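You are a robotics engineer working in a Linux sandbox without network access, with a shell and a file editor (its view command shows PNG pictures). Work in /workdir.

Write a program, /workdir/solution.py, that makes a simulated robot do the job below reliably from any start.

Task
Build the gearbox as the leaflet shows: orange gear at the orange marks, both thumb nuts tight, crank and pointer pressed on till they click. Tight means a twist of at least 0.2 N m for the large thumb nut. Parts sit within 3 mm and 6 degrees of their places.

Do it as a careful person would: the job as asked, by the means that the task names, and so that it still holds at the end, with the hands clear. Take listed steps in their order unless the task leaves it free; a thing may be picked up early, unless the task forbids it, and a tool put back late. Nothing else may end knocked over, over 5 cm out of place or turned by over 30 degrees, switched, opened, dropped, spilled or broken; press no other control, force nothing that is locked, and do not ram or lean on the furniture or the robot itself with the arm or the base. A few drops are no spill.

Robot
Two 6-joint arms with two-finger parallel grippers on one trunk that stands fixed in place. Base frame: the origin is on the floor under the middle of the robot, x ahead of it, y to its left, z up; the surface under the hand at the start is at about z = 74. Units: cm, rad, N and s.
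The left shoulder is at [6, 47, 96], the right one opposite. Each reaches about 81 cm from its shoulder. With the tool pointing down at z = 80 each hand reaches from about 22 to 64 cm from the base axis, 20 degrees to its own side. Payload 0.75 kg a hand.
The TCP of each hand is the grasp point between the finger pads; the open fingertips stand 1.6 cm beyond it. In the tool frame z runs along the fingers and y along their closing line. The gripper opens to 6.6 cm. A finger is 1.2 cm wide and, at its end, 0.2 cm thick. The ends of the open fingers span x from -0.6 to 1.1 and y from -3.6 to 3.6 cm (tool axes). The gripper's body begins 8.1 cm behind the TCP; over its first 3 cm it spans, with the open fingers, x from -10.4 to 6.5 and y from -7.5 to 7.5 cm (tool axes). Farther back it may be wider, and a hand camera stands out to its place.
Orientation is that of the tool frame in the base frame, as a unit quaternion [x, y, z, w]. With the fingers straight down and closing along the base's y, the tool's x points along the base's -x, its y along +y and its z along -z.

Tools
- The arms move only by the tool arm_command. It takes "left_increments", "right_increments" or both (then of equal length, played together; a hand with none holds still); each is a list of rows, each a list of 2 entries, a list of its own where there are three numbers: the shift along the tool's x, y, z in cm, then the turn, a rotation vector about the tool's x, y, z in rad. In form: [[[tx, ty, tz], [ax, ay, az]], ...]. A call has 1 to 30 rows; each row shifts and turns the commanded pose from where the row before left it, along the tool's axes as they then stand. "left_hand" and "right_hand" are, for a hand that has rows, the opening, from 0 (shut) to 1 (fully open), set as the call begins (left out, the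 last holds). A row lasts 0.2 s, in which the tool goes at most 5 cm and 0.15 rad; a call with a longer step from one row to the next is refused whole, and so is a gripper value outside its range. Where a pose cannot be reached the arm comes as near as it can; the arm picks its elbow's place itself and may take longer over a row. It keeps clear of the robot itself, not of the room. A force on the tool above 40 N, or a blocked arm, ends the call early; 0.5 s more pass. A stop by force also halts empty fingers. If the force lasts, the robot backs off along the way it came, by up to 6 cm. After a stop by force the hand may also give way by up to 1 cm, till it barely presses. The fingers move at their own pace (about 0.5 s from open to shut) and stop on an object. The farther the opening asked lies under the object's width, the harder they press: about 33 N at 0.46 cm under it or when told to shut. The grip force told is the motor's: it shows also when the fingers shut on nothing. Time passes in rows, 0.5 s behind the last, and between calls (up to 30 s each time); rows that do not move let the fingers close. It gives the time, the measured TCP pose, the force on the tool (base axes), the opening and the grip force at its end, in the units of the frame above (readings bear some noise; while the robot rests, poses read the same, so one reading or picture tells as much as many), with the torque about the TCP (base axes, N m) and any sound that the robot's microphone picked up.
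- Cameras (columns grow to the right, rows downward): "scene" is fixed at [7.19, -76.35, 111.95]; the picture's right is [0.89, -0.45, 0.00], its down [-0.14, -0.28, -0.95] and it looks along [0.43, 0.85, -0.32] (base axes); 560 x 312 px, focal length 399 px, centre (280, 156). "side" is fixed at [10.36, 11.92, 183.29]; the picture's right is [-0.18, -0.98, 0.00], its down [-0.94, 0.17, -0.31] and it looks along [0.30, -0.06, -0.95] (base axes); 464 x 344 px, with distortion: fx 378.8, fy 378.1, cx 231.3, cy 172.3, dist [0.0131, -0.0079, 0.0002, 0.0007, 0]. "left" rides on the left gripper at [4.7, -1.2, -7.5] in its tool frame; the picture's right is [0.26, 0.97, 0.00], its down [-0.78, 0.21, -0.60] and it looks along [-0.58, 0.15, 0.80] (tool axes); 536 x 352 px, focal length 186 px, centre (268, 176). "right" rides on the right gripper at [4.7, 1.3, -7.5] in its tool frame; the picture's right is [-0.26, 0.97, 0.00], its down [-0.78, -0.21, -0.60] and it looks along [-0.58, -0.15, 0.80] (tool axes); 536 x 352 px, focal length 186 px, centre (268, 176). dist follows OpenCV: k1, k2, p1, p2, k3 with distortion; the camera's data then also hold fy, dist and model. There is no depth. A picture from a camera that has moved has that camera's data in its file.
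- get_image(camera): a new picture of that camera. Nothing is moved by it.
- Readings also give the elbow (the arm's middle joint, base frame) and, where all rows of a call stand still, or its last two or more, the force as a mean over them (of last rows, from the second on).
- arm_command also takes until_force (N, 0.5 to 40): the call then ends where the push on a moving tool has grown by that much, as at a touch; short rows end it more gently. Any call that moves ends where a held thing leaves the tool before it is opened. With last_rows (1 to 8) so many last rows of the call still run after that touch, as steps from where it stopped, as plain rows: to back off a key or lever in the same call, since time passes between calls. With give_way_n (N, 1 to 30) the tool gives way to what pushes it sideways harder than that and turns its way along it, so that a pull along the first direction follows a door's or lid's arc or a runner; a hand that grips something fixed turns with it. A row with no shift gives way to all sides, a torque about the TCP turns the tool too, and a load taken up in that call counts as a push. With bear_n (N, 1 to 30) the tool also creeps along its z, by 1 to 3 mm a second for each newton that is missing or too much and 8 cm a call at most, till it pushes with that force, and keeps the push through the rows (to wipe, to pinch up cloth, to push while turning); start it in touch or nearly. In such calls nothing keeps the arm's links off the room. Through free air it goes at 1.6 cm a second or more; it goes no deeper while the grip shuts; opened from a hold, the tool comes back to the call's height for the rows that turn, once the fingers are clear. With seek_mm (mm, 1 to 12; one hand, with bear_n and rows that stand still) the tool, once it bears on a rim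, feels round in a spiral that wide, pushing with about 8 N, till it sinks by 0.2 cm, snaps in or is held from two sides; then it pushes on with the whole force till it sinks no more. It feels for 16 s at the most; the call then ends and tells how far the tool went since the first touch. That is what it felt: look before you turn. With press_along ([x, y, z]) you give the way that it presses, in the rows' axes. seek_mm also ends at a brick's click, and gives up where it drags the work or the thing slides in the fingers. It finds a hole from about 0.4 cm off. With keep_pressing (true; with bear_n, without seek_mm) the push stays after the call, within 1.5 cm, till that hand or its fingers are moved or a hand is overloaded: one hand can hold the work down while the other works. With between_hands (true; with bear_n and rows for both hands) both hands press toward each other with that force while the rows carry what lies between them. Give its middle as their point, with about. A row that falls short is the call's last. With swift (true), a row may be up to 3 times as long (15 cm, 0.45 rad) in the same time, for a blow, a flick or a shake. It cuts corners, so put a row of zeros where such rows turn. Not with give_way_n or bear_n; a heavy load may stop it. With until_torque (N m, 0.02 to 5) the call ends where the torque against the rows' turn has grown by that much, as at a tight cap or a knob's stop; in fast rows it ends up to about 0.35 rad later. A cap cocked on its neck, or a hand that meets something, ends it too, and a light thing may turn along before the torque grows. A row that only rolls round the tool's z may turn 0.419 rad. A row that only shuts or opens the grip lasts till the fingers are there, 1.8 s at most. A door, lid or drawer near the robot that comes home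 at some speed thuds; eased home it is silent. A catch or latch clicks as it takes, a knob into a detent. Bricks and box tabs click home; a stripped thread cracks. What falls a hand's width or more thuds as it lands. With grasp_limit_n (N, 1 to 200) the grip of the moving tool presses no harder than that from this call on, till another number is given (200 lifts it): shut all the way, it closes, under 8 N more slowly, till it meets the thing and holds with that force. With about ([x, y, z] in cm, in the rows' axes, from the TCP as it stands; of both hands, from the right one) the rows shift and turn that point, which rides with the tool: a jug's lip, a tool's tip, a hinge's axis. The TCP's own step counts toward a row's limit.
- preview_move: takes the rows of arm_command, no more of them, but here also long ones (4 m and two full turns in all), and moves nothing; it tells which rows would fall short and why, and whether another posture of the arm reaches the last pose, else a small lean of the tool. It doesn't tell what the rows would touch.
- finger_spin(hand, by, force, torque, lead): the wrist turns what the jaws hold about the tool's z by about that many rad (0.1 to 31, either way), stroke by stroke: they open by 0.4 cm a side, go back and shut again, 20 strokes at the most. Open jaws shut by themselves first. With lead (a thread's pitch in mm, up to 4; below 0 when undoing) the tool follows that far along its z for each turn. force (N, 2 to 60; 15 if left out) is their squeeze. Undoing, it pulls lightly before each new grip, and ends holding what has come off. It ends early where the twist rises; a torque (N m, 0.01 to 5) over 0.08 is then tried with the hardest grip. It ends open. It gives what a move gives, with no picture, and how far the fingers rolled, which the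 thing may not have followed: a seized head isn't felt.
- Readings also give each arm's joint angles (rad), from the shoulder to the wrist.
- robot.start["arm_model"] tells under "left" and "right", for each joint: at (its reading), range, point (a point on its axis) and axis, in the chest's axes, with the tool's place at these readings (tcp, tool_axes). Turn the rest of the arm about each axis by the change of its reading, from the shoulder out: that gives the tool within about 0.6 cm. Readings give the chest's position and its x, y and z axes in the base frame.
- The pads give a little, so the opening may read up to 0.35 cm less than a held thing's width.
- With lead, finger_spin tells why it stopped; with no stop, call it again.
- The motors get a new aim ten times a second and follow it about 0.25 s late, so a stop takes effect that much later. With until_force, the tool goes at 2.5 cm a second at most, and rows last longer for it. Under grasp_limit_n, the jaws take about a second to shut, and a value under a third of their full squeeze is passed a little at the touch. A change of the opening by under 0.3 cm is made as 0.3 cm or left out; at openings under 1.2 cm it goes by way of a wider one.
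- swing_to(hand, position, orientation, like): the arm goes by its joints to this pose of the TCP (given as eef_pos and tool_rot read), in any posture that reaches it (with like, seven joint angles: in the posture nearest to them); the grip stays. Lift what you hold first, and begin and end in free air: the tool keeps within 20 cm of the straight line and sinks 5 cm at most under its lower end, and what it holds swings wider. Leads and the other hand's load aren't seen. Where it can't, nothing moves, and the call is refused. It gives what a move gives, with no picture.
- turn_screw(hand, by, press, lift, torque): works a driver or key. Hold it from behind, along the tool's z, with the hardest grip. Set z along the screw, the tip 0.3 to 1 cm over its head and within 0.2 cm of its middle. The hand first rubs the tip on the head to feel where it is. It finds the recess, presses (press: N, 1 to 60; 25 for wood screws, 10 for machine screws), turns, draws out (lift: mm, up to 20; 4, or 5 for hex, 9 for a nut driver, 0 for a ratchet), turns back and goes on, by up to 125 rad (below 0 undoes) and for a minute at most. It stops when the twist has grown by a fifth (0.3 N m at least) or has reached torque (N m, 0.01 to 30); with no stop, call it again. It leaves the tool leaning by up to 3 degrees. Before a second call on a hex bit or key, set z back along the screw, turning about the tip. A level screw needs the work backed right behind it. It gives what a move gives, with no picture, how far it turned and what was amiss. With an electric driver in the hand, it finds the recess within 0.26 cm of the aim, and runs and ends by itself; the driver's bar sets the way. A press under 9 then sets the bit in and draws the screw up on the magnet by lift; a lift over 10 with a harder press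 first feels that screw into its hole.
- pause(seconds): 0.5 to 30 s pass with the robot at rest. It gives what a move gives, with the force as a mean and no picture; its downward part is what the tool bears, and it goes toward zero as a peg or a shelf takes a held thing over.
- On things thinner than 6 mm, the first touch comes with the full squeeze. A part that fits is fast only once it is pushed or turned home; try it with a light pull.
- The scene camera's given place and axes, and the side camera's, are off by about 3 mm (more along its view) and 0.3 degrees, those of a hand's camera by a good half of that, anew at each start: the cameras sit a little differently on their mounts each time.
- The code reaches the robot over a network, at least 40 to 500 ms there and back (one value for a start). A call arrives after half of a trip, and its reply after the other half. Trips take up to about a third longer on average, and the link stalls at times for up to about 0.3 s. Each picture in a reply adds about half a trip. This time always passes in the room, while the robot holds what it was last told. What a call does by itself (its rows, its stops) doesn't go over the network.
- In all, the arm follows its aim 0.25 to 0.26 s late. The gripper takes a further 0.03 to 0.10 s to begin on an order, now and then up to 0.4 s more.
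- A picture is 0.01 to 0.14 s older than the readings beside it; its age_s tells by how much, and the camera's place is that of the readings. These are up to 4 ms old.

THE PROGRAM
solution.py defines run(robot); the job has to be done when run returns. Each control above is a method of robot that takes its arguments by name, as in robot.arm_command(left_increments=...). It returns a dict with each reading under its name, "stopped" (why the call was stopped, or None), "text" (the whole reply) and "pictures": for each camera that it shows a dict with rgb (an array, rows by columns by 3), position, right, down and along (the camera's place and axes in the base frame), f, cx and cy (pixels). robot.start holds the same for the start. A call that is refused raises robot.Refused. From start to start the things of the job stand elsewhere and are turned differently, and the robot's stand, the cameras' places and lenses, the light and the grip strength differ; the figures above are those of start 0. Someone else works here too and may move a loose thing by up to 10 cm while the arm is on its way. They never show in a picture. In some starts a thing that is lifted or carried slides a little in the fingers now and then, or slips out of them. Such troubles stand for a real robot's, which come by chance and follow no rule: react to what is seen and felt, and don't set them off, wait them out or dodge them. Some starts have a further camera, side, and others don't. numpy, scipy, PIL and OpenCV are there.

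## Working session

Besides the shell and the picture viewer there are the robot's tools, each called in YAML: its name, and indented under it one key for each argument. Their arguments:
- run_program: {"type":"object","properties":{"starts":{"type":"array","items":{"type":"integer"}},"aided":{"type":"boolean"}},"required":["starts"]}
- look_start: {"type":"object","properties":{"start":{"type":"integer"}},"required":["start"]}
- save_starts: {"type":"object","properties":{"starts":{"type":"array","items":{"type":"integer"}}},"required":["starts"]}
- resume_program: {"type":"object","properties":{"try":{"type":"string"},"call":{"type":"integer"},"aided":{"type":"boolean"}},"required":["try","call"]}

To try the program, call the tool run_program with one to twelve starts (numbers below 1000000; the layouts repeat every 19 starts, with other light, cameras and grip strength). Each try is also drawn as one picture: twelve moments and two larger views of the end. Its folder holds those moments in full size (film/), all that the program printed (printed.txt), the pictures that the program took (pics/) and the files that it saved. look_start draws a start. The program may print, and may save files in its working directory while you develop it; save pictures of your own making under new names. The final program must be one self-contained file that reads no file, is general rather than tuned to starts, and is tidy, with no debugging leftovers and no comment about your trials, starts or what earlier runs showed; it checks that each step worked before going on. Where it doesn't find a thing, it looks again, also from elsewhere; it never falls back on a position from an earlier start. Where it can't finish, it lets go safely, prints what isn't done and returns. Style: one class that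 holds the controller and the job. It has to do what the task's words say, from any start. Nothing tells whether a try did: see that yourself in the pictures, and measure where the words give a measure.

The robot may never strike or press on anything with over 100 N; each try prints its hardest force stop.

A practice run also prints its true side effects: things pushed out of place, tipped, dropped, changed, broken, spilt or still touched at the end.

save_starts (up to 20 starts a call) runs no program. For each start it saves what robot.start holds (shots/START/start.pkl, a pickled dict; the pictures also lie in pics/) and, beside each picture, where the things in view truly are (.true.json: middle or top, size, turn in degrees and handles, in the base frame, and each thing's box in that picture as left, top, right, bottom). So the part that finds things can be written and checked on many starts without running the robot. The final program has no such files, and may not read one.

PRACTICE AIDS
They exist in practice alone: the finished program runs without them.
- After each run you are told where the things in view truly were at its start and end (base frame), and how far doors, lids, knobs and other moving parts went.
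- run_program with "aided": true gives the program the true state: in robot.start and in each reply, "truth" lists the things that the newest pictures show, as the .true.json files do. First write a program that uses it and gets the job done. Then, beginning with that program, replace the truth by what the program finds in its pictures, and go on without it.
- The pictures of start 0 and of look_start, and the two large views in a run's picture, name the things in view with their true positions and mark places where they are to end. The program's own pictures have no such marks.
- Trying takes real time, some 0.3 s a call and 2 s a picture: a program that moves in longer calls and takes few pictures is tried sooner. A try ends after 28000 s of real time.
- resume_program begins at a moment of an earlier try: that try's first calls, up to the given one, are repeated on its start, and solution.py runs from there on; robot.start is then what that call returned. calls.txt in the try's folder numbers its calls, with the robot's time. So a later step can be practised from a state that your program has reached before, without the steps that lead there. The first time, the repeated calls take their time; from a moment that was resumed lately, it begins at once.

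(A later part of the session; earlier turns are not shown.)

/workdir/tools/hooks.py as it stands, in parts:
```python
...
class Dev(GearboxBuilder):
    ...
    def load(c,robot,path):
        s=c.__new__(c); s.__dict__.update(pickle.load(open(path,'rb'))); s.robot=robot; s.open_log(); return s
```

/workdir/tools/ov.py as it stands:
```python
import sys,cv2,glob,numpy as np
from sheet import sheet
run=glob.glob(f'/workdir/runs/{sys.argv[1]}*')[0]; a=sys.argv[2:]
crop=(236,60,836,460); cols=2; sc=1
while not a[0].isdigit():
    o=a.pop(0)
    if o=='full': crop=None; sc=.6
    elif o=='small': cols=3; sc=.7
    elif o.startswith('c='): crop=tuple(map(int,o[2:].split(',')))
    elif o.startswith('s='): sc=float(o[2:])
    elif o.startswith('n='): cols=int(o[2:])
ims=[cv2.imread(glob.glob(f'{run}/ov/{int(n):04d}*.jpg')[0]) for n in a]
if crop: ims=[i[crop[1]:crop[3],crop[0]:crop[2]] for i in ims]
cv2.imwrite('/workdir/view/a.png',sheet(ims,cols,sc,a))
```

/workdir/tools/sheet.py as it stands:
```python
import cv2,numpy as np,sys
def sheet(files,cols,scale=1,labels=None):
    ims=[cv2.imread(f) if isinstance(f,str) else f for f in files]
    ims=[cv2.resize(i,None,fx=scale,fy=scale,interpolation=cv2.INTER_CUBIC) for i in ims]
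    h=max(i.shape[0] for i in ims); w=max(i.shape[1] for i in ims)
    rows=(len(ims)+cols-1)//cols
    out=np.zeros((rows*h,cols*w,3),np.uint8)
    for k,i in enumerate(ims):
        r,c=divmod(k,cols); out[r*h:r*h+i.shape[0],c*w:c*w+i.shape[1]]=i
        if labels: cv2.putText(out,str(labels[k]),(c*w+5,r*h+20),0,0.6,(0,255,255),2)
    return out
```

```bash
cd /workdir; cut -c1-170 runs/020_start47/log.txt | grep -v 'look'| awk '/=== /{f=0;print} /push [1-9]/{f=1} /ABOVE/{f=1} f' | grep -v 'move.*push 0.0 $' | head -190
```

```text
[617 1165s] === STEP 11 bearing
[644 1202s]   move r n=3 err [ 0.6 -1.1  2.8] F [0. 0. 7.] push 4.0 part [-5.89  0.06 10.23] [ 0.   -0.01]
[645 1203s]   move r n=3 err [-0.4 -2.2  1.1] F [-2. -2.  7.] push 7.5 part [-5.77 -0.05 10.05] [-0. -0.]
[646 1205s]   move r n=3 err [ 0.5 -1.   2.7] F [-2. -4.  8.] push 8.101813137400798 part [-5.89  0.05 10.02] [-0. -0.]
[647 1206s]   move r n=3 err [ 0.6 -0.7  0.2] F [ 4.  3. 14.] push 11.601813137400798 part [-5.93  0.06  9.74] [ 0.   -0.01]
[648 1207s]   move r n=3 err [-0.6 -2.2  0.3] F [ 0. -1. 12.] push 11.690206135000285 part [-5.76 -0.07  9.48] [-0. -0.]
[649 1209s]   move r n=3 err [ 0.1 -1.2  2.6] F [ 3.  2. 13.] push 11.890311396970631 part [-5.87  0.01  9.44] [ 0.   -0.01]
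[650 1210s]   move r n=3 err [-1.5 -3.1 -4.4] F [ 0. -1. 15.] push 15.390311396970631 part [-5.67 -0.17  8.71] [-0.01  0.  ]
[651 1211s]   move r n=3 err [-0.1 -1.7 -0.7] F [ 3.  2. 11.] push 13.132679552007705 part [-5.81 -0.02  8.46] [-0. -0.]
[653 1213s]   move r n=3 err [-0.5 -2.1  2.9] F [-3. -5.  6.] push 9.825329724036504 part [-5.78 -0.07  8.5 ] [-0.01  0.  ]
[653 1213s]   work 0 0.1
[654 1216s]   move r n=9 err [-1.1 -3.2  0.4] F [-3. -4.  8.] push 9.825329724036504 part [-5.67 -0.14  8.5 ] [-0.01  0.01]
[655 1217s]   move r n=3 err [-1.3 -2.3  0.2] F [-2. -2. 14.] push 13.325329724036504 part [-5.75 -0.13  8.23] [-0.01 -0.  ]
[656 1218s]   move r n=3 err [ 0.2 -0.6  2.7] F [-0. -0. 14.] push 13.460532953517287 part [-5.94  0.03  8.2 ] [-0. -0.]
[656 1218s]   work 0 0.1
[657 1221s]   move r n=9 err [-1.4 -2.  -0.2] F [ 0. -0. 10.] push 13.460532953517287 part [-5.78 -0.16  8.15] [-0.01  0.01]
[658 1222s]   move r n=3 err [-1.  -1.4  1.8] F [-0.  0. 15.] push 14.633099157294371 part [-5.85 -0.1   8.03] [-0.  0.]
[659 1224s]   move r n=3 err [ 0.3 -0.8 -0. ] F [ 0. -1. 15.] push 15.582986527613198 part [-5.91  0.04  7.74] [-0.01 -0.  ]
[660 1224s] RELEASE bearing in base [-5.91  0.03  7.74] axis [-0.02   0.003] | est [44.09 -0.53 82.14] | true ([44.2, -0.3, 82.1], 2, [81.6, 82.5])
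[661 1225s]   move r n=2 err [0.2 0.5 0.5] F [ 3.  5. -2.] push 0.0 part [-5.96  0.05  7.79] [-0.02  0.  ]
[663 1226s] BEFORE LEVEL bearing in base [-5.99  0.04  7.7 ] axis [-0.028 -0.018] | est [44.08 -0.45 82.1 ] | true ([44.2, -0.2, 82.1], 2, [81.6, 82.5])
[670 1234s]   move r n=3 err [1.6 0.1 0.8] F [ 1. -0.  6.] push 2.0 
[671 1236s]   move r n=5 err [-1.8 -1.6 -1. ] F [10. 14. 27.] push 24.0 
[672 1238s]   move r n=4 err [-0.6 -0.   0.8] F [-0. -1. -0.] push 2.0 
[678 1244s]   move r n=3 err [ 0.3 -0.5  1.1] F [-4. -4.  4.] push 2.0 
[679 1246s]   move r n=5 err [-1.8 -1.  -0.7] F [ 7. 12. 26.] push 24.0 
[680 1247s]   move r n=4 err [ 0.7 -0.   0.8] F [2. 3. 0.] push 2.0 
[684 1251s] DONE 11 in 67 calls bearing in base [-6.01  0.06  7.56] axis [ 0.029 -0.054] | est [44.07 -0.5  81.96] | true ([44.2, -0.3, 82.0], 1, [81.6, 82.4])
[684 1251s] SAVED s12 684
[684 1251s] === STEP 12 bearing
[707 1283s]   move r n=3 err [-1.2 -0.5  2.7] F [-2. -2.  8.] push 4.0 part [-1.96 -0.14  8.5 ] [0.01 0.01]
[707 1283s]   work 0 0.1
[708 1286s]   move r n=9 err [-1.1 -0.5  0.3] F [-4. -4.  5.] push 4.0 part [-1.95 -0.13  8.49] [0.   0.01]
[709 1287s]   move r n=3 err [-1.1  1.1  1.6] F [-1. -1. 10.] push 7.5 part [-2.13 -0.13  8.35] [0.01 0.01]
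[710 1288s]   move r n=3 err [-0.1  0.7  2.8] F [ 1.  2. 13.] push 8.422744013579413 part [-2.08 -0.01  8.33] [0.01 0.  ]
[710 1288s]   work 0 0.1
[711 1291s]   move r n=9 err [-2.  -1.   0.1] F [-2. -3.  7.] push 8.422744013579413 part [-1.89 -0.23  8.31] [-0.    0.01]
[712 1292s]   move r n=3 err [-1.   0.8  2.3] F [ 0.  1. 13.] push 11.922744013579413 part [-2.09 -0.12  8.24] [0.01 0.01]
[712 1292s]   work 0 0.1
[713 1295s]   move r n=9 err [-2.3 -1.2  0.2] F [-1. -2. 10.] push 11.922744013579413 part [-1.88 -0.26  8.22] [0.   0.01]
[714 1296s]   move r n=3 err [-0.7  1.2  2.6] F [-1. -1. 13.] push 13.2143341049938 part [-2.14 -0.07  8.18] [ 0.01 -0.  ]
[714 1296s]   work 0 0.1
[715 1299s]   move r n=9 err [-2.2 -1.  -0.1] F [-2. -2. 12.] push 13.2143341049938 part [-1.89 -0.25  8.14] [-0.    0.01]
[716 1300s]   move r n=3 err [-1.   0.1  2. ] F [-0. -1. 17.] push 14.486884928940743 part [-2.02 -0.13  8.04] [0.01 0.01]
[716 1300s]   work 0 0.1
[717 1302s]   move r n=9 err [-1.4 -0.4  0.1] F [-0. -1. 13.] push 14.486884928940743 part [-1.96 -0.18  8.02] [-0.    0.02]
[718 1304s]   move r n=3 err [-0.9  0.3  2.7] F [ 2.  1. 15.] push 15.566053762602417 part [-2.05 -0.11  7.99] [0.01 0.01]
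[718 1304s]   work 0 0.1
[719 1306s]   move r n=9 err [-1.3 -0.3  0.2] F [-1. -2. 14.] push 15.566053762602417 part [-1.98 -0.16  7.98] [0.01 0.01]
[720 1308s]   move r n=2 err [-1.3 -0.2 -0.4] F [ 1. -0. 22.] push 19.066053762602415 part [-1.99 -0.16  7.69] [0.01 0.01]
[721 1308s] RELEASE bearing in base [-1.96  0.01  7.84] axis [ 0.008 -0.003] | est [44.21 -4.39 82.24] | true ([44.2, -4.3, 82.3], 1, [81.9, 82.7])
[722 1309s]   move r n=2 err [1.2 1.  3.8] F [-0. -1. -0.] push 0.0 part [-2.07  0.13  8.22] [ 0.01 -0.01]
[724 1310s] BEFORE LEVEL bearing in base [-2.01 -0.01  7.98] axis [ 0.035 -0.015] | est [44.19 -4.35 82.38] | true ([44.3, -4.2, 82.3], 1, [81.9, 82.8])
[731 1318s]   move r n=3 err [0.1 1.6 0.3] F [1. 1. 4.] push 2.0 
[732 1320s]   move r n=5 err [-0.4 -1.2 -2.1] F [ 3.  0. 22.] push 24.0 
[733 1321s]   move r n=4 err [ 0.9 -0.1  0.4] F [2. 1. 0.] push 2.0 
[737 1326s]   move r n=3 err [-2.7 -0.8  0.7] F [-3. -4.  5.] push 2.0 
[738 1327s]   move r n=5 err [-1.3 -0.9 -2.7] F [ 7.  5. 23.] push 24.0 
[739 1329s]   move r n=4 err [2.3 1.2 4.2] F [-3. -2. -0.] push 2.0 
[743 1333s] DONE 12 in 59 calls bearing in base [-1.97 -0.05  7.8 ] axis [0.036 0.007] | est [44.12 -4.39 82.2 ] | true ([44.3, -4.2, 82.2], 5, [81.6, 82.7])
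[743 1333s] SAVED s13 743
[743 1333s] === STEP 13 bearing
[768 1370s]   move r n=17 err [-1.  -0.2 -1.8] F [-1. -1.  1.] push 2.0 part [1.9  0.13 8.96] [-0.    0.01]
[769 1372s]   move r n=3 err [-0.4  0.1  1. ] F [ 3.  3. -1.] push 0.0 part [1.86 0.2  8.76] [0. 0.]
[770 1373s]   move r n=2 err [-0.2 -0.3 -0.4] F [-2. -3.  2.] push 0.0 part [1.9  0.22 8.54] [-0.  0.]
[772 1375s]   move r n=3 err [2.3 1.8 1.1] F [3. 2. 9.] push 4.0 part [1.82 0.24 8.36] [ 0.   -0.01]
[773 1376s]   move r n=3 err [1.4 1.8 2.9] F [2. 3. 7.] push 4.676552388029891 part [1.8  0.16 8.35] [ 0.   -0.01]
[773 1376s]   work 0 0.1
[774 1379s]   move r n=9 err [-0.9 -0.2  0.1] F [-2. -2.  4.] push 4.676552388029891 part [ 2.01 -0.1   8.33] [-0.  0.]
[775 1380s]   move r n=3 err [0.1 1.1 2.6] F [1. 1. 8.] push 8.17655238802989 part [1.87 0.01 8.28] [ 0.01 -0.  ]
[775 1380s]   work 0 0.1
[776 1383s]   move r n=9 err [-2.2 -1.4  0. ] F [-1. -2.  6.] push 8.17655238802989 part [ 2.14 -0.26  8.26] [-0.01  0.01]
[777 1384s]   move r n=3 err [-0.7  0.8  2.2] F [ 0. -1. 10.] push 9.672160869943943 part [ 1.91 -0.08  8.18] [-0.  0.]
[777 1384s]   work 0 0.1
[778 1387s]   move r n=9 err [-1.9 -1.3 -0.2] F [-1. -2.  8.] push 9.672160869943943 part [ 2.13 -0.22  8.12] [-0.01  0.01]
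[779 1388s]   move r n=3 err [-0.4  0.5  2.4] F [ 2.  1. 13.] push 10.765060170739496 part [ 1.94 -0.04  8.07] [-0. -0.]
[779 1388s]   work 0 0.1
[780 1390s]   move r n=9 err [-1.1 -0.9 -0.2] F [-1. -2.  8.] push 10.765060170739496 part [ 2.09 -0.14  8.01] [-0.01  0.01]
[781 1392s]   move r n=3 err [0.1 0.3 2.6] F [ 0. -0. 13.] push 11.990118621570717 part [ 1.96 -0.01  7.98] [0. 0.]
[781 1392s]   work 0 0.1
[782 1394s]   move r n=9 err [-0.3 -0.3  0.3] F [ 1. -1. 10.] push 11.990118621570717 part [ 2.02 -0.05  7.97] [-0.  0.]
[783 1396s]   move r n=2 err [-0.4 -0.2  0.3] F [ 1.  1. 17.] push 15.490118621570717 part [ 2.02 -0.06  7.75] [-0.  0.]
[784 1396s] RELEASE bearing in base [ 2.06 -0.04  7.75] axis [-0.002  0.004] | est [44.23 -8.32 82.14] | true ([44.3, -8.2, 82.1], 0, [81.7, 82.5])
[785 1397s]   move r n=2 err [ 0.1 -0.4  0.9] F [ 0. -0. -3.] push 0.0 part [ 2.1  -0.04  7.84] [-0.  0.]
[787 1398s] BEFORE LEVEL bearing in base [ 2.06 -0.04  7.79] axis [-0.007  0.007] | est [44.25 -8.31 82.18] | true ([44.4, -8.2, 82.1], 0, [81.7, 82.5])
[792 1404s]   move r n=2 err [-0.4 -0.1 -0.7] F [ 1. -0.  1.] push 2.0 
[793 1406s]   move r n=5 err [-1.9 -0.9 -1.8] F [ 5.  3. 24.] push 24.0 
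[794 1408s]   move r n=4 err [ 0.  -0.4  0.5] F [ 0. -0. -1.] push 2.0 
[798 1412s]   move r n=3 err [ 1.2  0.8 -0.5] F [3. 3. 7.] push 2.0 
[799 1414s]   move r n=5 err [-0.7 -0.8 -1.1] F [ 9.  6. 26.] push 24.0 
[800 1415s]   move r n=4 err [-0.1 -0.9  1. ] F [-1. -1. -0.] push 2.0 
[804 1419s] DONE 13 in 61 calls bearing in base [ 2.07 -0.06  7.76] axis [ 0.012 -0.018] | est [44.21 -8.34 82.15] | true ([44.3, -8.2, 82.0], 1, [81.6, 82.4])
[804 1419s] SAVED s14 804
[804 1419s] === STEP 14 bearing
[825 1451s]   move r n=17 err [-2.7 -0.1 -3.3] F [-2. -3. -0.] push 2.0 part [ 5.93 -0.17 10.39] [-0.01  0.01]
[826 1453s]   move r n=3 err [0.3 0.4 0.7] F [-3. -3.  1.] push 0.0 part [ 5.87  0.14 10.17] [0. 0.]
[828 1454s]   move r n=3 err [1.6 0.8 0.8] F [3. 2. 8.] push 4.0 part [5.92 0.17 9.95] [-0.  0.]
[829 1456s]   move r n=3 err [1.6 0.8 2.9] F [0. 1. 8.] push 4.533242668116114 part [5.91 0.16 9.94] [0. 0.]
[830 1457s]   move r n=3 err [0.7 0.3 2.8] F [1. 0. 9.] push 8.033242668116113 part [5.97 0.07 9.92] [-0.  0.]
[831 1458s]   move r n=3 err [0.9 0.2 1.7] F [ 1.  1. 13.] push 11.533242668116113 part [5.98 0.11 9.79] [-0. -0.]
[832 1460s]   move r n=3 err [-1.5 -1.9  0.7] F [ 2.  2. 14.] push 12.678363882407412 part [ 6.2  -0.16  9.57] [-0.01  0.01]
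[833 1461s]   move r n=3 err [-0.4 -0.8  2.2] F [-3. -2. 13.] push 13.223407854246423 part [ 6.09 -0.05  9.49] [-0.01  0.01]
[834 1462s]   move r n=3 err [-0.5 -1.2 -0.9] F [ 0.  2. 14.] push 14.75189293052469 part [ 6.14 -0.06  9.1 ] [-0.01  0.01]
[835 1464s]   move r n=3 err [-0.2 -1.  -1.4] F [ 1.  1. 15.] push 14.121473269374851 part [ 6.12 -0.03  8.66] [-0.01  0.01]
[836 1465s]   move r n=2 err [-1.  -1.4  1.1] F [-0. -0. 11.] push 13.13132201206476 part [ 6.16 -0.11  8.64] [-0.01  0.01]
[837 1466s]   move r n=2 err [-1.  -1.7 -2.6] F [ 2.  2. 15.] push 16.63132201206476 part [ 6.19 -0.12  8.27] [-0.01  0.01]
[839 1468s]   move r n=3 err [-0.7 -1.1  0.2] F [-1. -0.  7.] push 11.849894025317747 part [ 6.12 -0.08  8.14] [-0.02  0.02]
[840 1469s]   move r n=3 err [ 0.3 -0.3  2.2] F [ 2.  1. 14.] push 12.013465117869048 part [6.03 0.04 8.05] [-0.01  0.01]
[840 1469s]   work 0 0.1
[841 1472s]   move r n=9 err [-1.  -1.5  0.1] F [-1. -2. 11.] push 12.013465117869048 part [ 6.16 -0.11  8.03] [-0.01  0.02]
[842 1473s]   move r n=3 err [ 0.2 -0.4  2.4] F [ 0.  0. 15.] push 13.365777171569261 part [6.05 0.04 7.97] [-0.01  0.01]
[842 1473s]   work 0 0.1
[843 1476s]   move r n=9 err [-0.5 -1.4  0.1] F [ 0. -1. 11.] push 13.365777171569261 part [ 6.16 -0.06  7.94] [-0.02  0.02]
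[844 1477s]   move r n=2 err [-0.3 -1.1  2. ] F [ 0. -0. 19.] push 14.925122452445736 part [ 6.12 -0.03  7.92] [-0.01  0.02]
[844 1477s]   work 0 0.1
[845 1479s]   move r n=9 err [-0.8 -1.3  0.4] F [-1. -2. 16.] push 14.925122452445736 part [ 6.16 -0.08  7.92] [-0.02  0.02]
[846 1480s]   move r n=2 err [-0.6 -1.4  1.8] F [-1.  0. 22.] push 18.425122452445734 part [ 6.15 -0.06  7.9 ] [-0.01  0.02]
[846 1480s]   work 0 0.1
[847 1483s]   move r n=9 err [-0.6 -1.2  0.5] F [-1. -1. 18.] push 18.425122452445734 part [ 6.15 -0.07  7.91] [-0.02  0.02]
[848 1484s]   move r n=2 err [-0.3 -1.2  1.5] F [-1. -1. 30.] push 21.925122452445734 part [ 6.13 -0.04  7.87] [-0.02  0.01]
[848 1484s]   work 0 0.1
[849 1487s]   move r n=9 err [-0.6 -1.3  0.6] F [ 0. -2. 21.] push 21.925122452445734 part [ 6.14 -0.08  7.89] [-0.02  0.02]
[850 1488s]   move r n=2 err [-0.4 -1.1  1.5] F [ 1.  1. 30.] push 22.0 part [ 6.13 -0.05  7.87] [-0.02  0.02]
[850 1488s]   work 0 0.1
[851 1490s]   move r n=9 err [-0.7 -1.4  0.5] F [ 0.  0. 21.] push 22.0 part [ 6.16 -0.09  7.89] [-0.02  0.02]
[852 1492s]   move r n=3 err [-1.  -1.8  2.1] F [ 4.  4. 17.] push 22.0 part [ 6.19 -0.11  7.93] [-0.02  0.01]
[852 1492s]   work 0 0.1
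[853 1494s]   move r n=9 err [-0.9 -1.8  0.2] F [-1. -2. 20.] push 22.0 part [ 6.2  -0.12  7.92] [-0.02  0.02]
[854 1494s] RELEASE bearing in base [ 6.17 -0.12  8.04] axis [-0.019  0.028] | est [ 44.06 -12.44  82.44] | true ([44.3, -12.4, 82.5], 1, [82.1, 82.9])
[855 1496s]   move r n=2 err [0.7 0.4 0.5] F [ 1.  2. -2.] push 0.0 part [ 6.13 -0.05  8.09] [-0.02  0.02]
[857 1497s] BEFORE LEVEL bearing in base [ 6.06 -0.03  8.08] axis [-0.036  0.039] | est [ 44.16 -12.32  82.48] | true ([44.5, -12.3, 82.5], 2, [82.0, 82.9])
[862 1503s]   move r n=2 err [0.5 0.7 0.3] F [0. 1. 5.] push 2.0 
[863 1504s]   move r n=5 err [-1.3 -1.  -1.9] F [ 6.  6. 24.] push 24.0 
[864 1506s]   move r n=4 err [0.8 1.1 0.8] F [2. 0. 1.] push 2.0 
[868 1510s]   move r n=2 err [0.4 1.5 0.1] F [1. 2. 6.] push 2.0 
[869 1512s]   move r n=5 err [-1.3 -0.5 -2.6] F [ 8. 10. 23.] push 24.0 
[870 1513s]   move r n=4 err [0.3 0.4 0.5] F [3. 1. 0.] push 2.0 
[874 1517s] DONE 14 in 70 calls bearing in base [6.07 0.01 7.9 ] axis [-0.044  0.027] | est [ 44.08 -12.37  82.29] | true ([44.5, -12.3, 82.2], 4, [81.7, 82.8])
[874 1517s] SAVED s15 874
[874 1517s] === NUT
[888 1540s] ABOVE thumb nut in base [10.2   0.01 10.4 ] axis [0.005 0.001] | est [ 44.12 -16.59  85.04] | true ([44.5, -16.5, 85.1], 2, [84.4, 85.8])
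[888 1540s] SAVED n0 888
[889 1542s]   move r n=2 err [-0.3 -0.3 -2. ] F [-2. -2.  0.] push 0.0 part [10.23 -0.03 10.01] [-0.  0.]
[890 1543s]   move r n=2 err [ 0.3 -0.   0.9] F [ 4.  4. -1.] push 0.0 part [10.2   0.03 10.09] [ 0. -0.]
[891 1544s]   move r n=3 err [ 0.8  0.5 -0.1] F [0. 0. 3.] push 0.0 part [10.14  0.08  9.79] [ 0.01 -0.01]
[892 1545s]   move r n=2 err [ 1.5  0.7 -0. ] F [-4. -2.  0.] push 0.0 part [10.13  0.15  9.59] [ 0. -0.]
[893 1547s]   move r n=3 err [0.9 0.3 0.1] F [ 3.  3. -0.] push 0.0 part [10.16  0.09  9.41] [ 0. -0.]
[894 1548s]   move r n=2 err [0.9 0.2 0.8] F [ 2.  2. -0.] push 0.0 part [10.17  0.09  9.37] [ 0. -0.]
[895 1548s] ON thumb nut in base [10.15  0.07  9.4 ] axis [ 0.006 -0.002] | est [ 44.15 -16.55  84.04] | true ([44.6, -16.4, 84.0], 1, [83.3, 84.7])
[896 1551s]   move r n=10 err [ 0.7  0.8 -2. ] F [ 5.  5. -1.] push 3.0 part [10.17  0.2   9.21] [ 0.   -0.01]
[897 1551s] TURNED thumb nut in base [10.21  0.01  9.24] axis [0.009 0.006] | est [ 44.15 -16.57  83.88] | true ([44.6, -16.5, 83.8], 2, [83.1, 84.5])
[897 1551s] torque [-0.04, -0.05, 0.03] [-0.006 -0.04   0.001  0.001  0.007  0.003]
[897 1551s] RELEASE thumb nut in base [10.21  0.01  9.24] axis [0.009 0.006] | est [ 44.15 -16.57  83.88] | true ([44.6, -16.5, 83.8], 2, [83.1, 84.5])
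[898 1553s]   move r n=2 err [0.4 0.3 1.9] F [-0.  1. -2.] push 0.0 part [10.17  0.05  9.43] [0.01 0.01]
[900 1554s] OPEN thumb nut in base [10.15  0.    9.3 ] axis [-0.014 -0.02 ] | est [ 44.11 -16.49  83.94] | true ([44.6, -16.4, 83.5], 0, [82.8, 84.1])
[904 1558s] opening 2.48
[905 1562s]   move r n=10 err [ 0.2  1.4 -0.1] F [4. 3. 1.] push 3.0 part [10.09  0.09  9.06] [ 0. -0.]
[906 1562s] TURNED thumb nut in base [10.16  0.02  9.04] axis [-0.005 -0.007] | est [ 44.14 -16.51  83.68] | true ([44.5, -16.4, 83.5], 0, [82.8, 84.1])
[906 1562s] torque [-0.26, 0.07, 0.08] [-0.008 -0.039  0.007  0.001 -0.002  0.009]
[906 1562s] RELEASE thumb nut in base [10.16  0.02  9.04] axis [-0.005 -0.007] | est [ 44.14 -16.51  83.68] | true ([44.5, -16.4, 83.5], 0, [82.8, 84.1])
[907 1563s]   move r n=2 err [-0.1 -0.1  0.2] F [-2. -1. -8.] push 0.0 part [10.17  0.01  9.06] [-0.01 -0.01]
[909 1564s] OPEN thumb nut in base [10.19  0.03  8.99] axis [-0.008 -0.01 ] | est [ 44.14 -16.54  83.63] | true ([44.5, -16.4, 83.5], 0, [82.8, 84.1])
[912 1569s] LOSE thumb nut
```

```bash
cd /workdir && cut -c1-170 runs/020_start47/log.txt | tail -22; cd tools;  python ov.py 020_start47 small c=380,120,700,400 s=1.3 888 895 897 900 902 904 906 909 911
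```

```text
[897 1551s]   look r thum:0.9
[897 1551s] TURNED thumb nut in base [10.21  0.01  9.24] axis [0.009 0.006] | est [ 44.15 -16.57  83.88] | true ([44.6, -16.5, 83.8], 2, [83.1, 84.5])
[897 1551s] torque [-0.04, -0.05, 0.03] [-0.006 -0.04   0.001  0.001  0.007  0.003]
[897 1551s] RELEASE thumb nut in base [10.21  0.01  9.24] axis [0.009 0.006] | est [ 44.15 -16.57  83.88] | true ([44.6, -16.5, 83.8], 2, [83.1, 84.5])
[898 1553s]   move r n=2 err [0.4 0.3 1.9] F [-0.  1. -2.] push 0.0 part [10.17  0.05  9.43] [0.01 0.01]
[900 1554s]   look r 
[900 1554s] OPEN thumb nut in base [10.15  0.    9.3 ] axis [-0.014 -0.02 ] | est [ 44.11 -16.49  83.94] | true ([44.6, -16.4, 83.5], 0, [82.8, 84.1])
[901 1557s]   move r n=10 err [0.3 1.4 0.7] F [-3. -3.  0.] push 0.0 
[902 1557s]   look r 
[904 1558s]   look r thum:0.8
[904 1558s] opening 2.48
[905 1562s]   move r n=10 err [ 0.2  1.4 -0.1] F [4. 3. 1.] push 3.0 part [10.09  0.09  9.06] [ 0. -0.]
[906 1562s]   look r thum:0.7
[906 1562s] TURNED thumb nut in base [10.16  0.02  9.04] axis [-0.005 -0.007] | est [ 44.14 -16.51  83.68] | true ([44.5, -16.4, 83.5], 0, [82.8, 84.1])
[906 1562s] torque [-0.26, 0.07, 0.08] [-0.008 -0.039  0.007  0.001 -0.002  0.009]
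[906 1562s] RELEASE thumb nut in base [10.16  0.02  9.04] axis [-0.005 -0.007] | est [ 44.14 -16.51  83.68] | true ([44.5, -16.4, 83.5], 0, [82.8, 84.1])
[907 1563s]   move r n=2 err [-0.1 -0.1  0.2] F [-2. -1. -8.] push 0.0 part [10.17  0.01  9.06] [-0.01 -0.01]
[909 1564s]   look r 
[909 1564s] OPEN thumb nut in base [10.19  0.03  8.99] axis [-0.008 -0.01 ] | est [ 44.14 -16.54  83.63] | true ([44.5, -16.4, 83.5], 0, [82.8, 84.1])
[910 1568s]   move r n=10 err [0.6 1.7 1. ] F [-1. -2. -0.] push 0.0 
[911 1568s]   look r 
[912 1569s] LOSE thumb nut
```

View /workdir/view/a.png

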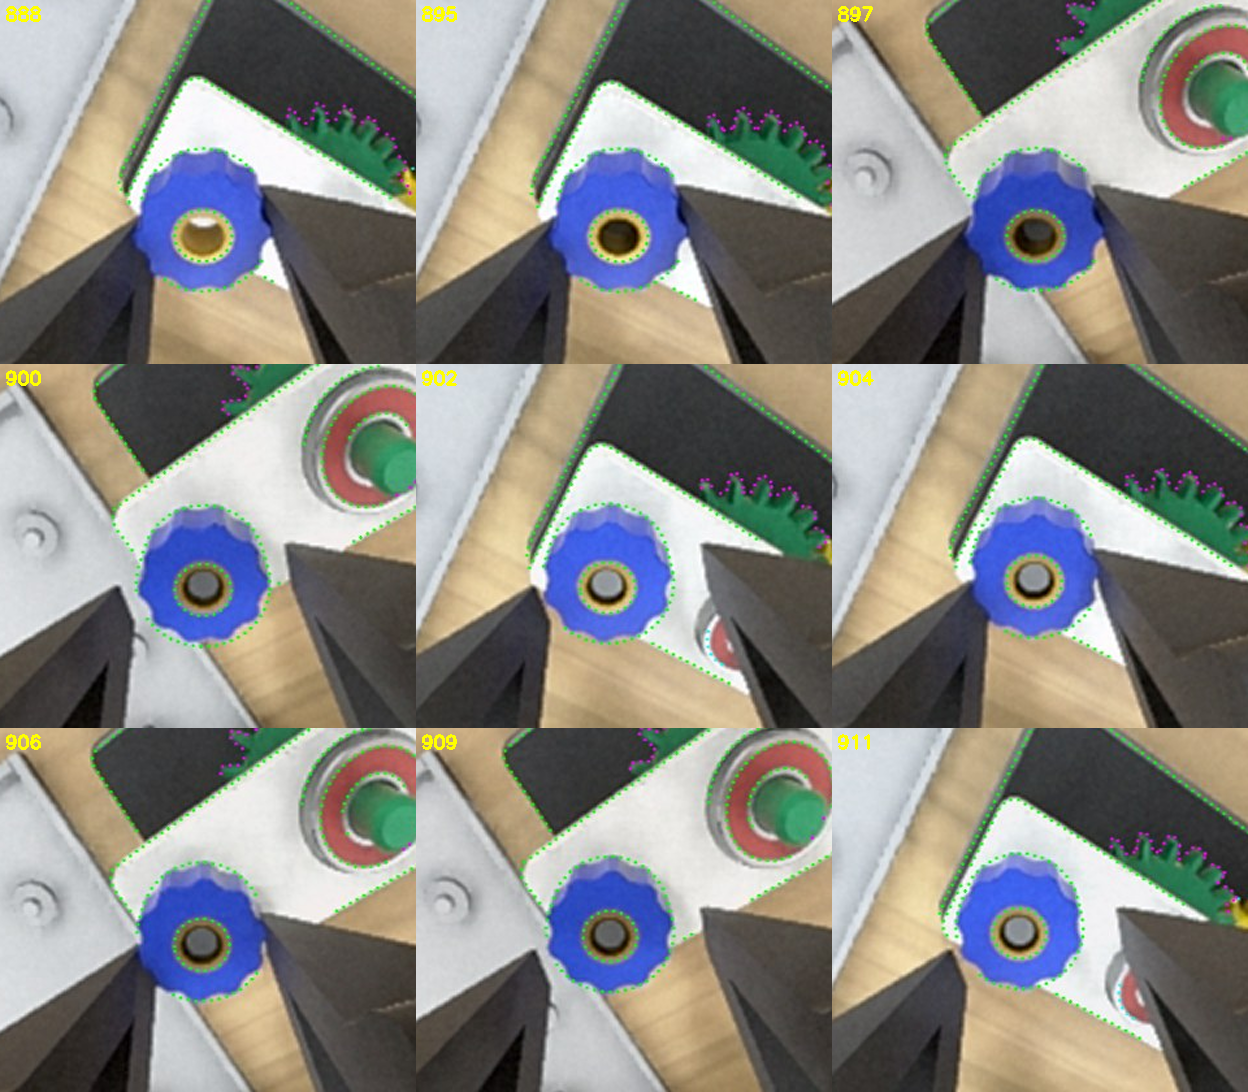

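```bash
cd /workdir && python - <<'E'
import json,glob
for n in range(19):
    out={}
    for f in sorted(glob.glob(f'/workdir/shots/{n}/pics/*.true.json')):
        for t in json.load(open(f))['things']:
            if any(k in t['name'] for k in('pointer','crank','nut')) or t.get('tilt',0)>8: out[t['name'],tuple(t['centre'])]=(t['name'][:11],t['centre'],t.get('tilt'))
    print(n,list(out.values()))
E
grep -h "INSPECT \(pointer\|crank\|thumb\)" runs/015*/log.txt | cut -c1-150; cat tools/t_vote.py
```

```text
0 [('green gear ', [47.7, 30.5, 77.4], 55)]
1 [('yellow gear', [39.3, 46.4, 77.8], 14)]
2 []
3 []
4 []
5 []
6 []
7 []
8 []
9 []
10 []
11 []
12 []
13 []
14 []
15 []
16 []
17 []
18 []
[85 183s] INSPECT pointer [34.5 26.7 75. ] -> [([34.4, 26.8, 74.6], 0, (0.78), True, (1.0))]
[89 195s] INSPECT crank [45.9 18.  75.3] -> [([46.1, 17.9, 75.1], 109, (0.66), False, (0.97))]
[131 317s] INSPECT thumb nut [ 48.9 -39.3  74.9] -> [([48.9, -39.3, 74.8], 0, (0.87), True, (1.0))]
[135 329s] INSPECT thumb nut [ 32.8 -18.4  74.9] -> [([32.8, -18.4, 74.3], 0, (0.81), True, (1.0))]
[87 190s] INSPECT pointer [28.6 31.7 75. ] -> [([28.6, 31.7, 74.7], 179, (0.8), True, (1.0))]
[91 202s] INSPECT crank [34.1 15.5 75.3] -> [([33.9, 15.8, 74.7], 97, (0.61), False, (0.84))]
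[130 318s] INSPECT thumb nut [ 48.6 -43.6  74.9] -> [([48.8, -43.5, 74.6], 0, (0.86), True, (1.0))]
[134 327s] INSPECT thumb nut [ 27.7 -38.3  74.9] -> [([27.6, -38.2, 74.2], 0, (0.85), True, (1.0))]
[85 192s] INSPECT pointer [52.6  3.5 75. ] -> [([52.6, 3.4, 74.7], 0, (0.79), True, (0.98))]
[89 205s] INSPECT crank [30.8  4.8 75.3] -> [([30.8, 4.9, 74.8], 96, (0.67), False, (1.0))]
[128 324s] INSPECT thumb nut [ 42.5 -44.2  74.9] -> [([42.4, -44.1, 74.7], 0, (0.86), True, (1.0))]
[132 334s] INSPECT thumb nut [ 28.3 -30.6  74.9] -> [([28.3, -30.6, 74.2], 0, (0.83), True, (1.0))]
[93 201s] INSPECT pointer [67.5 45.2 75. ] -> [([67.6, 45.2, 74.9], 1, (0.79), True, (0.95))]
[97 214s] INSPECT crank [31.5 19.7 75.3] -> [([31.1, 19.9, 74.6], 96, (0.69), True, (0.9))]
[114 272s] INSPECT thumb nut [ 45.6 -34.6  74.9] -> [([45.4, -34.1, 74.7], 0, (0.88), True, (1.0))]
[118 281s] INSPECT thumb nut [ 27.  -32.8  74.9] -> [([27.0, -32.7, 74.2], 0, (0.85), True, (1.0))]
from sv import *
n=int(sys.argv[1]); d,rb,b,V=replay(n); T=all_truth(d)
name=sys.argv[2]; part=groups(b)[name][0]; kind=part.shape
t=[t for t in T if t['name']==name][int(sys.argv[3])]; pose=tpose(t,kind); print(t['centre'])
ims=[]
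for k,v in enumerate(V):
    v.blobs=b.blobs(v,kind); r=b.votes(kind,pose,[v],1.)
    c=apply(inverse(v.camera)@pose,kind.centre); px=project(v,c[None])[0]
    if c[2]>5 and -20<px[0]<556 and -20<px[1]<250 and np.linalg.norm(c)<50:
        w=max(2.5*kind.radius*v.f/c[2],30); M=np.c_[np.eye(2)*200/w,100-px*200/w]
        im=np.clip(v.rgb[...,::-1],0,255).astype(np.uint8); im=cv2.warpAffine(im,M,(200,200))
        m=cv2.warpAffine((sum(x.astype(np.uint8) for x in v.masks[kind.colour])*80).astype(np.uint8),M,(200,200),flags=0)
        dr=cv2.warpAffine((paint(v,kind.looks,inverse(v.camera)@pose,v.free.shape)==COLOURS.index(kind.colour)).astype(np.uint8)*255,M,(200,200),flags=0)
        u=cv2.warpAffine((~v.usable).astype(np.uint8)*150,M,(200,200),flags=0)
        o=np.dstack([u,m,dr]); cv2.putText(o,f'{k} '+(f'{r[0][0]:.2f} w{r[0][1]} {"B" if r[0][2] else "-"}' if r else 'none'),(2,14),0,.5,(255,255,255))
        ims.append(np.hstack([im,o]))
cv2.imwrite('/workdir/view/a.png',sheet(ims[:16],4,1))
```

```bash
cd /workdir && grep -h "heard" runs/*/log.txt | cut -c1-260 | awk '{$1="";$2="";print}' | sort | uniq -c | sort -rn | head -8; grep -h '!!' runs/01[5-9]*/log.txt runs/02*/log.txt | cut -c1-300 | head -8
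```

```text
      1   !! swing_to None {'heard': 'thud'}
      1   !! arm_command None {'heard': 'thud'}
[166 395s]   !! arm_command stopped in row 10 (right hand): the held thing left the tool; the commanded pose is now the measured one {'stopped in row 10 (right hand)': 'the held thing left the tool; the commanded pose is now the measured one'} 
[213 506s]   !! arm_command stopped in row 6 (right hand): the arm was blocked; the commanded pose is now the measured one {'stopped in row 6 (right hand)': 'the arm was blocked; the commanded pose is now the measured one'} 
[145 336s]   !! arm_command stopped in row 3 (right hand): the held thing left the tool; the commanded pose is now the measured one {'stopped in row 3 (right hand)': 'the held thing left the tool; the commanded pose is now the measured one'} 
[231 512s]   !! arm_command stopped in row 6 (left hand): the held thing left the tool; the commanded pose is now the measured one {'stopped in row 6 (left hand)': 'the held thing left the tool; the commanded pose is now the measured one'} 
[264 578s]   !! arm_command stopped in row 3 (right hand): the held thing left the tool; the commanded pose is now the measured one {'stopped in row 3 (right hand)': 'the held thing left the tool; the commanded pose is now the measured one'} 
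[293 643s]   !! arm_command stopped in row 3 (right hand): the held thing left the tool; the commanded pose is now the measured one {'stopped in row 3 (right hand)': 'the held thing left the tool; the commanded pose is now the measured one'} 
[328 713s]   !! arm_command stopped in row 7 (left hand): the held thing left the tool; the commanded pose is now the measured one {'stopped in row 7 (left hand)': 'the held thing left the tool; the commanded pose is now the measured one'} 
[696 1289s]   !! arm_command stopped in row 4 (right hand): the held thing left the tool; the commanded pose is now the measured one {'stopped in row 4 (right hand)': 'the held thing left the tool; the commanded pose is now the measured one'} 
```

```bash
cd /workdir; ls; ls src tools runs; wc -l src/*.py; cat solution.py
```

```text
pics
runs
shots
solution.py
src
start0
tools
view
runs:
002_start0
003_start0
004_start9
005_start9
006_start0
006_start12
006_start3
006_start9
007_start5
007_start9
008_start5
008_start9
009_start19
009_start20
009_start21
009_start22
009_start23
009_start24
009_start25
009_start26
009_start27
009_start28
010_start14
010_start5
011_start14
011_start5
012_start14
013_start13
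013_start9
014_start29
014_start30
014_start31
014_start32
014_start33
014_start34
014_start35
014_start36
014_start37
014_start38
015_start43
015_start47
015_start51
015_start52
016_start47
017_start47
018_start47
019_start47
020_start47

src:
a_geo.py
b_shapes.py
c_core.py
d_motion.py
e_find.py
f_plan.py
g_hand.py
h_job.py

tools:
__pycache__
arm.py
build.py
cal9.py
dev.py
exp_all.py
exp_insert.py
geo.py
hooks.py
off.py
ov.py
plot.py
sheet.py
sv.py
t_find.py
t_vote.py
up.py
vis.py
  390 src/a_geo.py
  116 src/b_shapes.py
  311 src/c_core.py
  138 src/d_motion.py
  281 src/e_find.py
  113 src/f_plan.py
  190 src/g_hand.py
  174 src/h_job.py
 1713 total
import sys; sys.path.insert(0,'/workdir/tools')
from hooks import *
def run(robot):
    b=Dev.load(robot,'/workdir/runs/016_start47/s11.pkl')
    b.run_steps()
    seat=frame([10.2,0,8.15]); b.log('=== NUT')
    put=b.pick_up(b.nuts,seat); h=put.hand; mouth=1.75
    b.carry(put,mouth+1.8); b.hover(put,mouth+.35); b.tell(put.part,'ABOVE')
    b.save('n0')
    b.lower(put,mouth-.6,.2,wiggle=.08,tries=2); b.check_hold(h); b.tell(put.part,'ON')
    for k in range(4):
        aim=b.carrying_pose(put,b.height(put)-.05); c=b.seat_of(put)[:3,3]
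        n=10; poses=[turned(aim,-.11*(r+1)*UP,c) for r in range(n)]
        h.push=-3*UP; b.follow(h,joints_for(h.shoulder,np.array(poses),STRETCH+.6)[0],push=h.push); b.check_hold(h); b.tell(put.part,'TURNED')
        b.log('torque',b.reply['right_torque'],(joints_for(h.shoulder,h.command)[0]-h.joints).round(3))
        b.let_go(put,[.03,.03,.03,.02,.02,0]); b.look(h); b.tell(put.part,'OPEN')
        now=b.pose_of(h); poses=[turned(now,.11*(r+1)*UP,c) for r in range(n)]
        b.follow(h,joints_for(h.shoulder,np.array(poses),STRETCH+.6)[0]); b.look(h)
        b.set_jaws(h,0); h.held=put.part; b.attach(put.part,h,[.04,.12,.04,.015,.02,.02]); b.check_hold(h); b.log('opening',h.opening)
```

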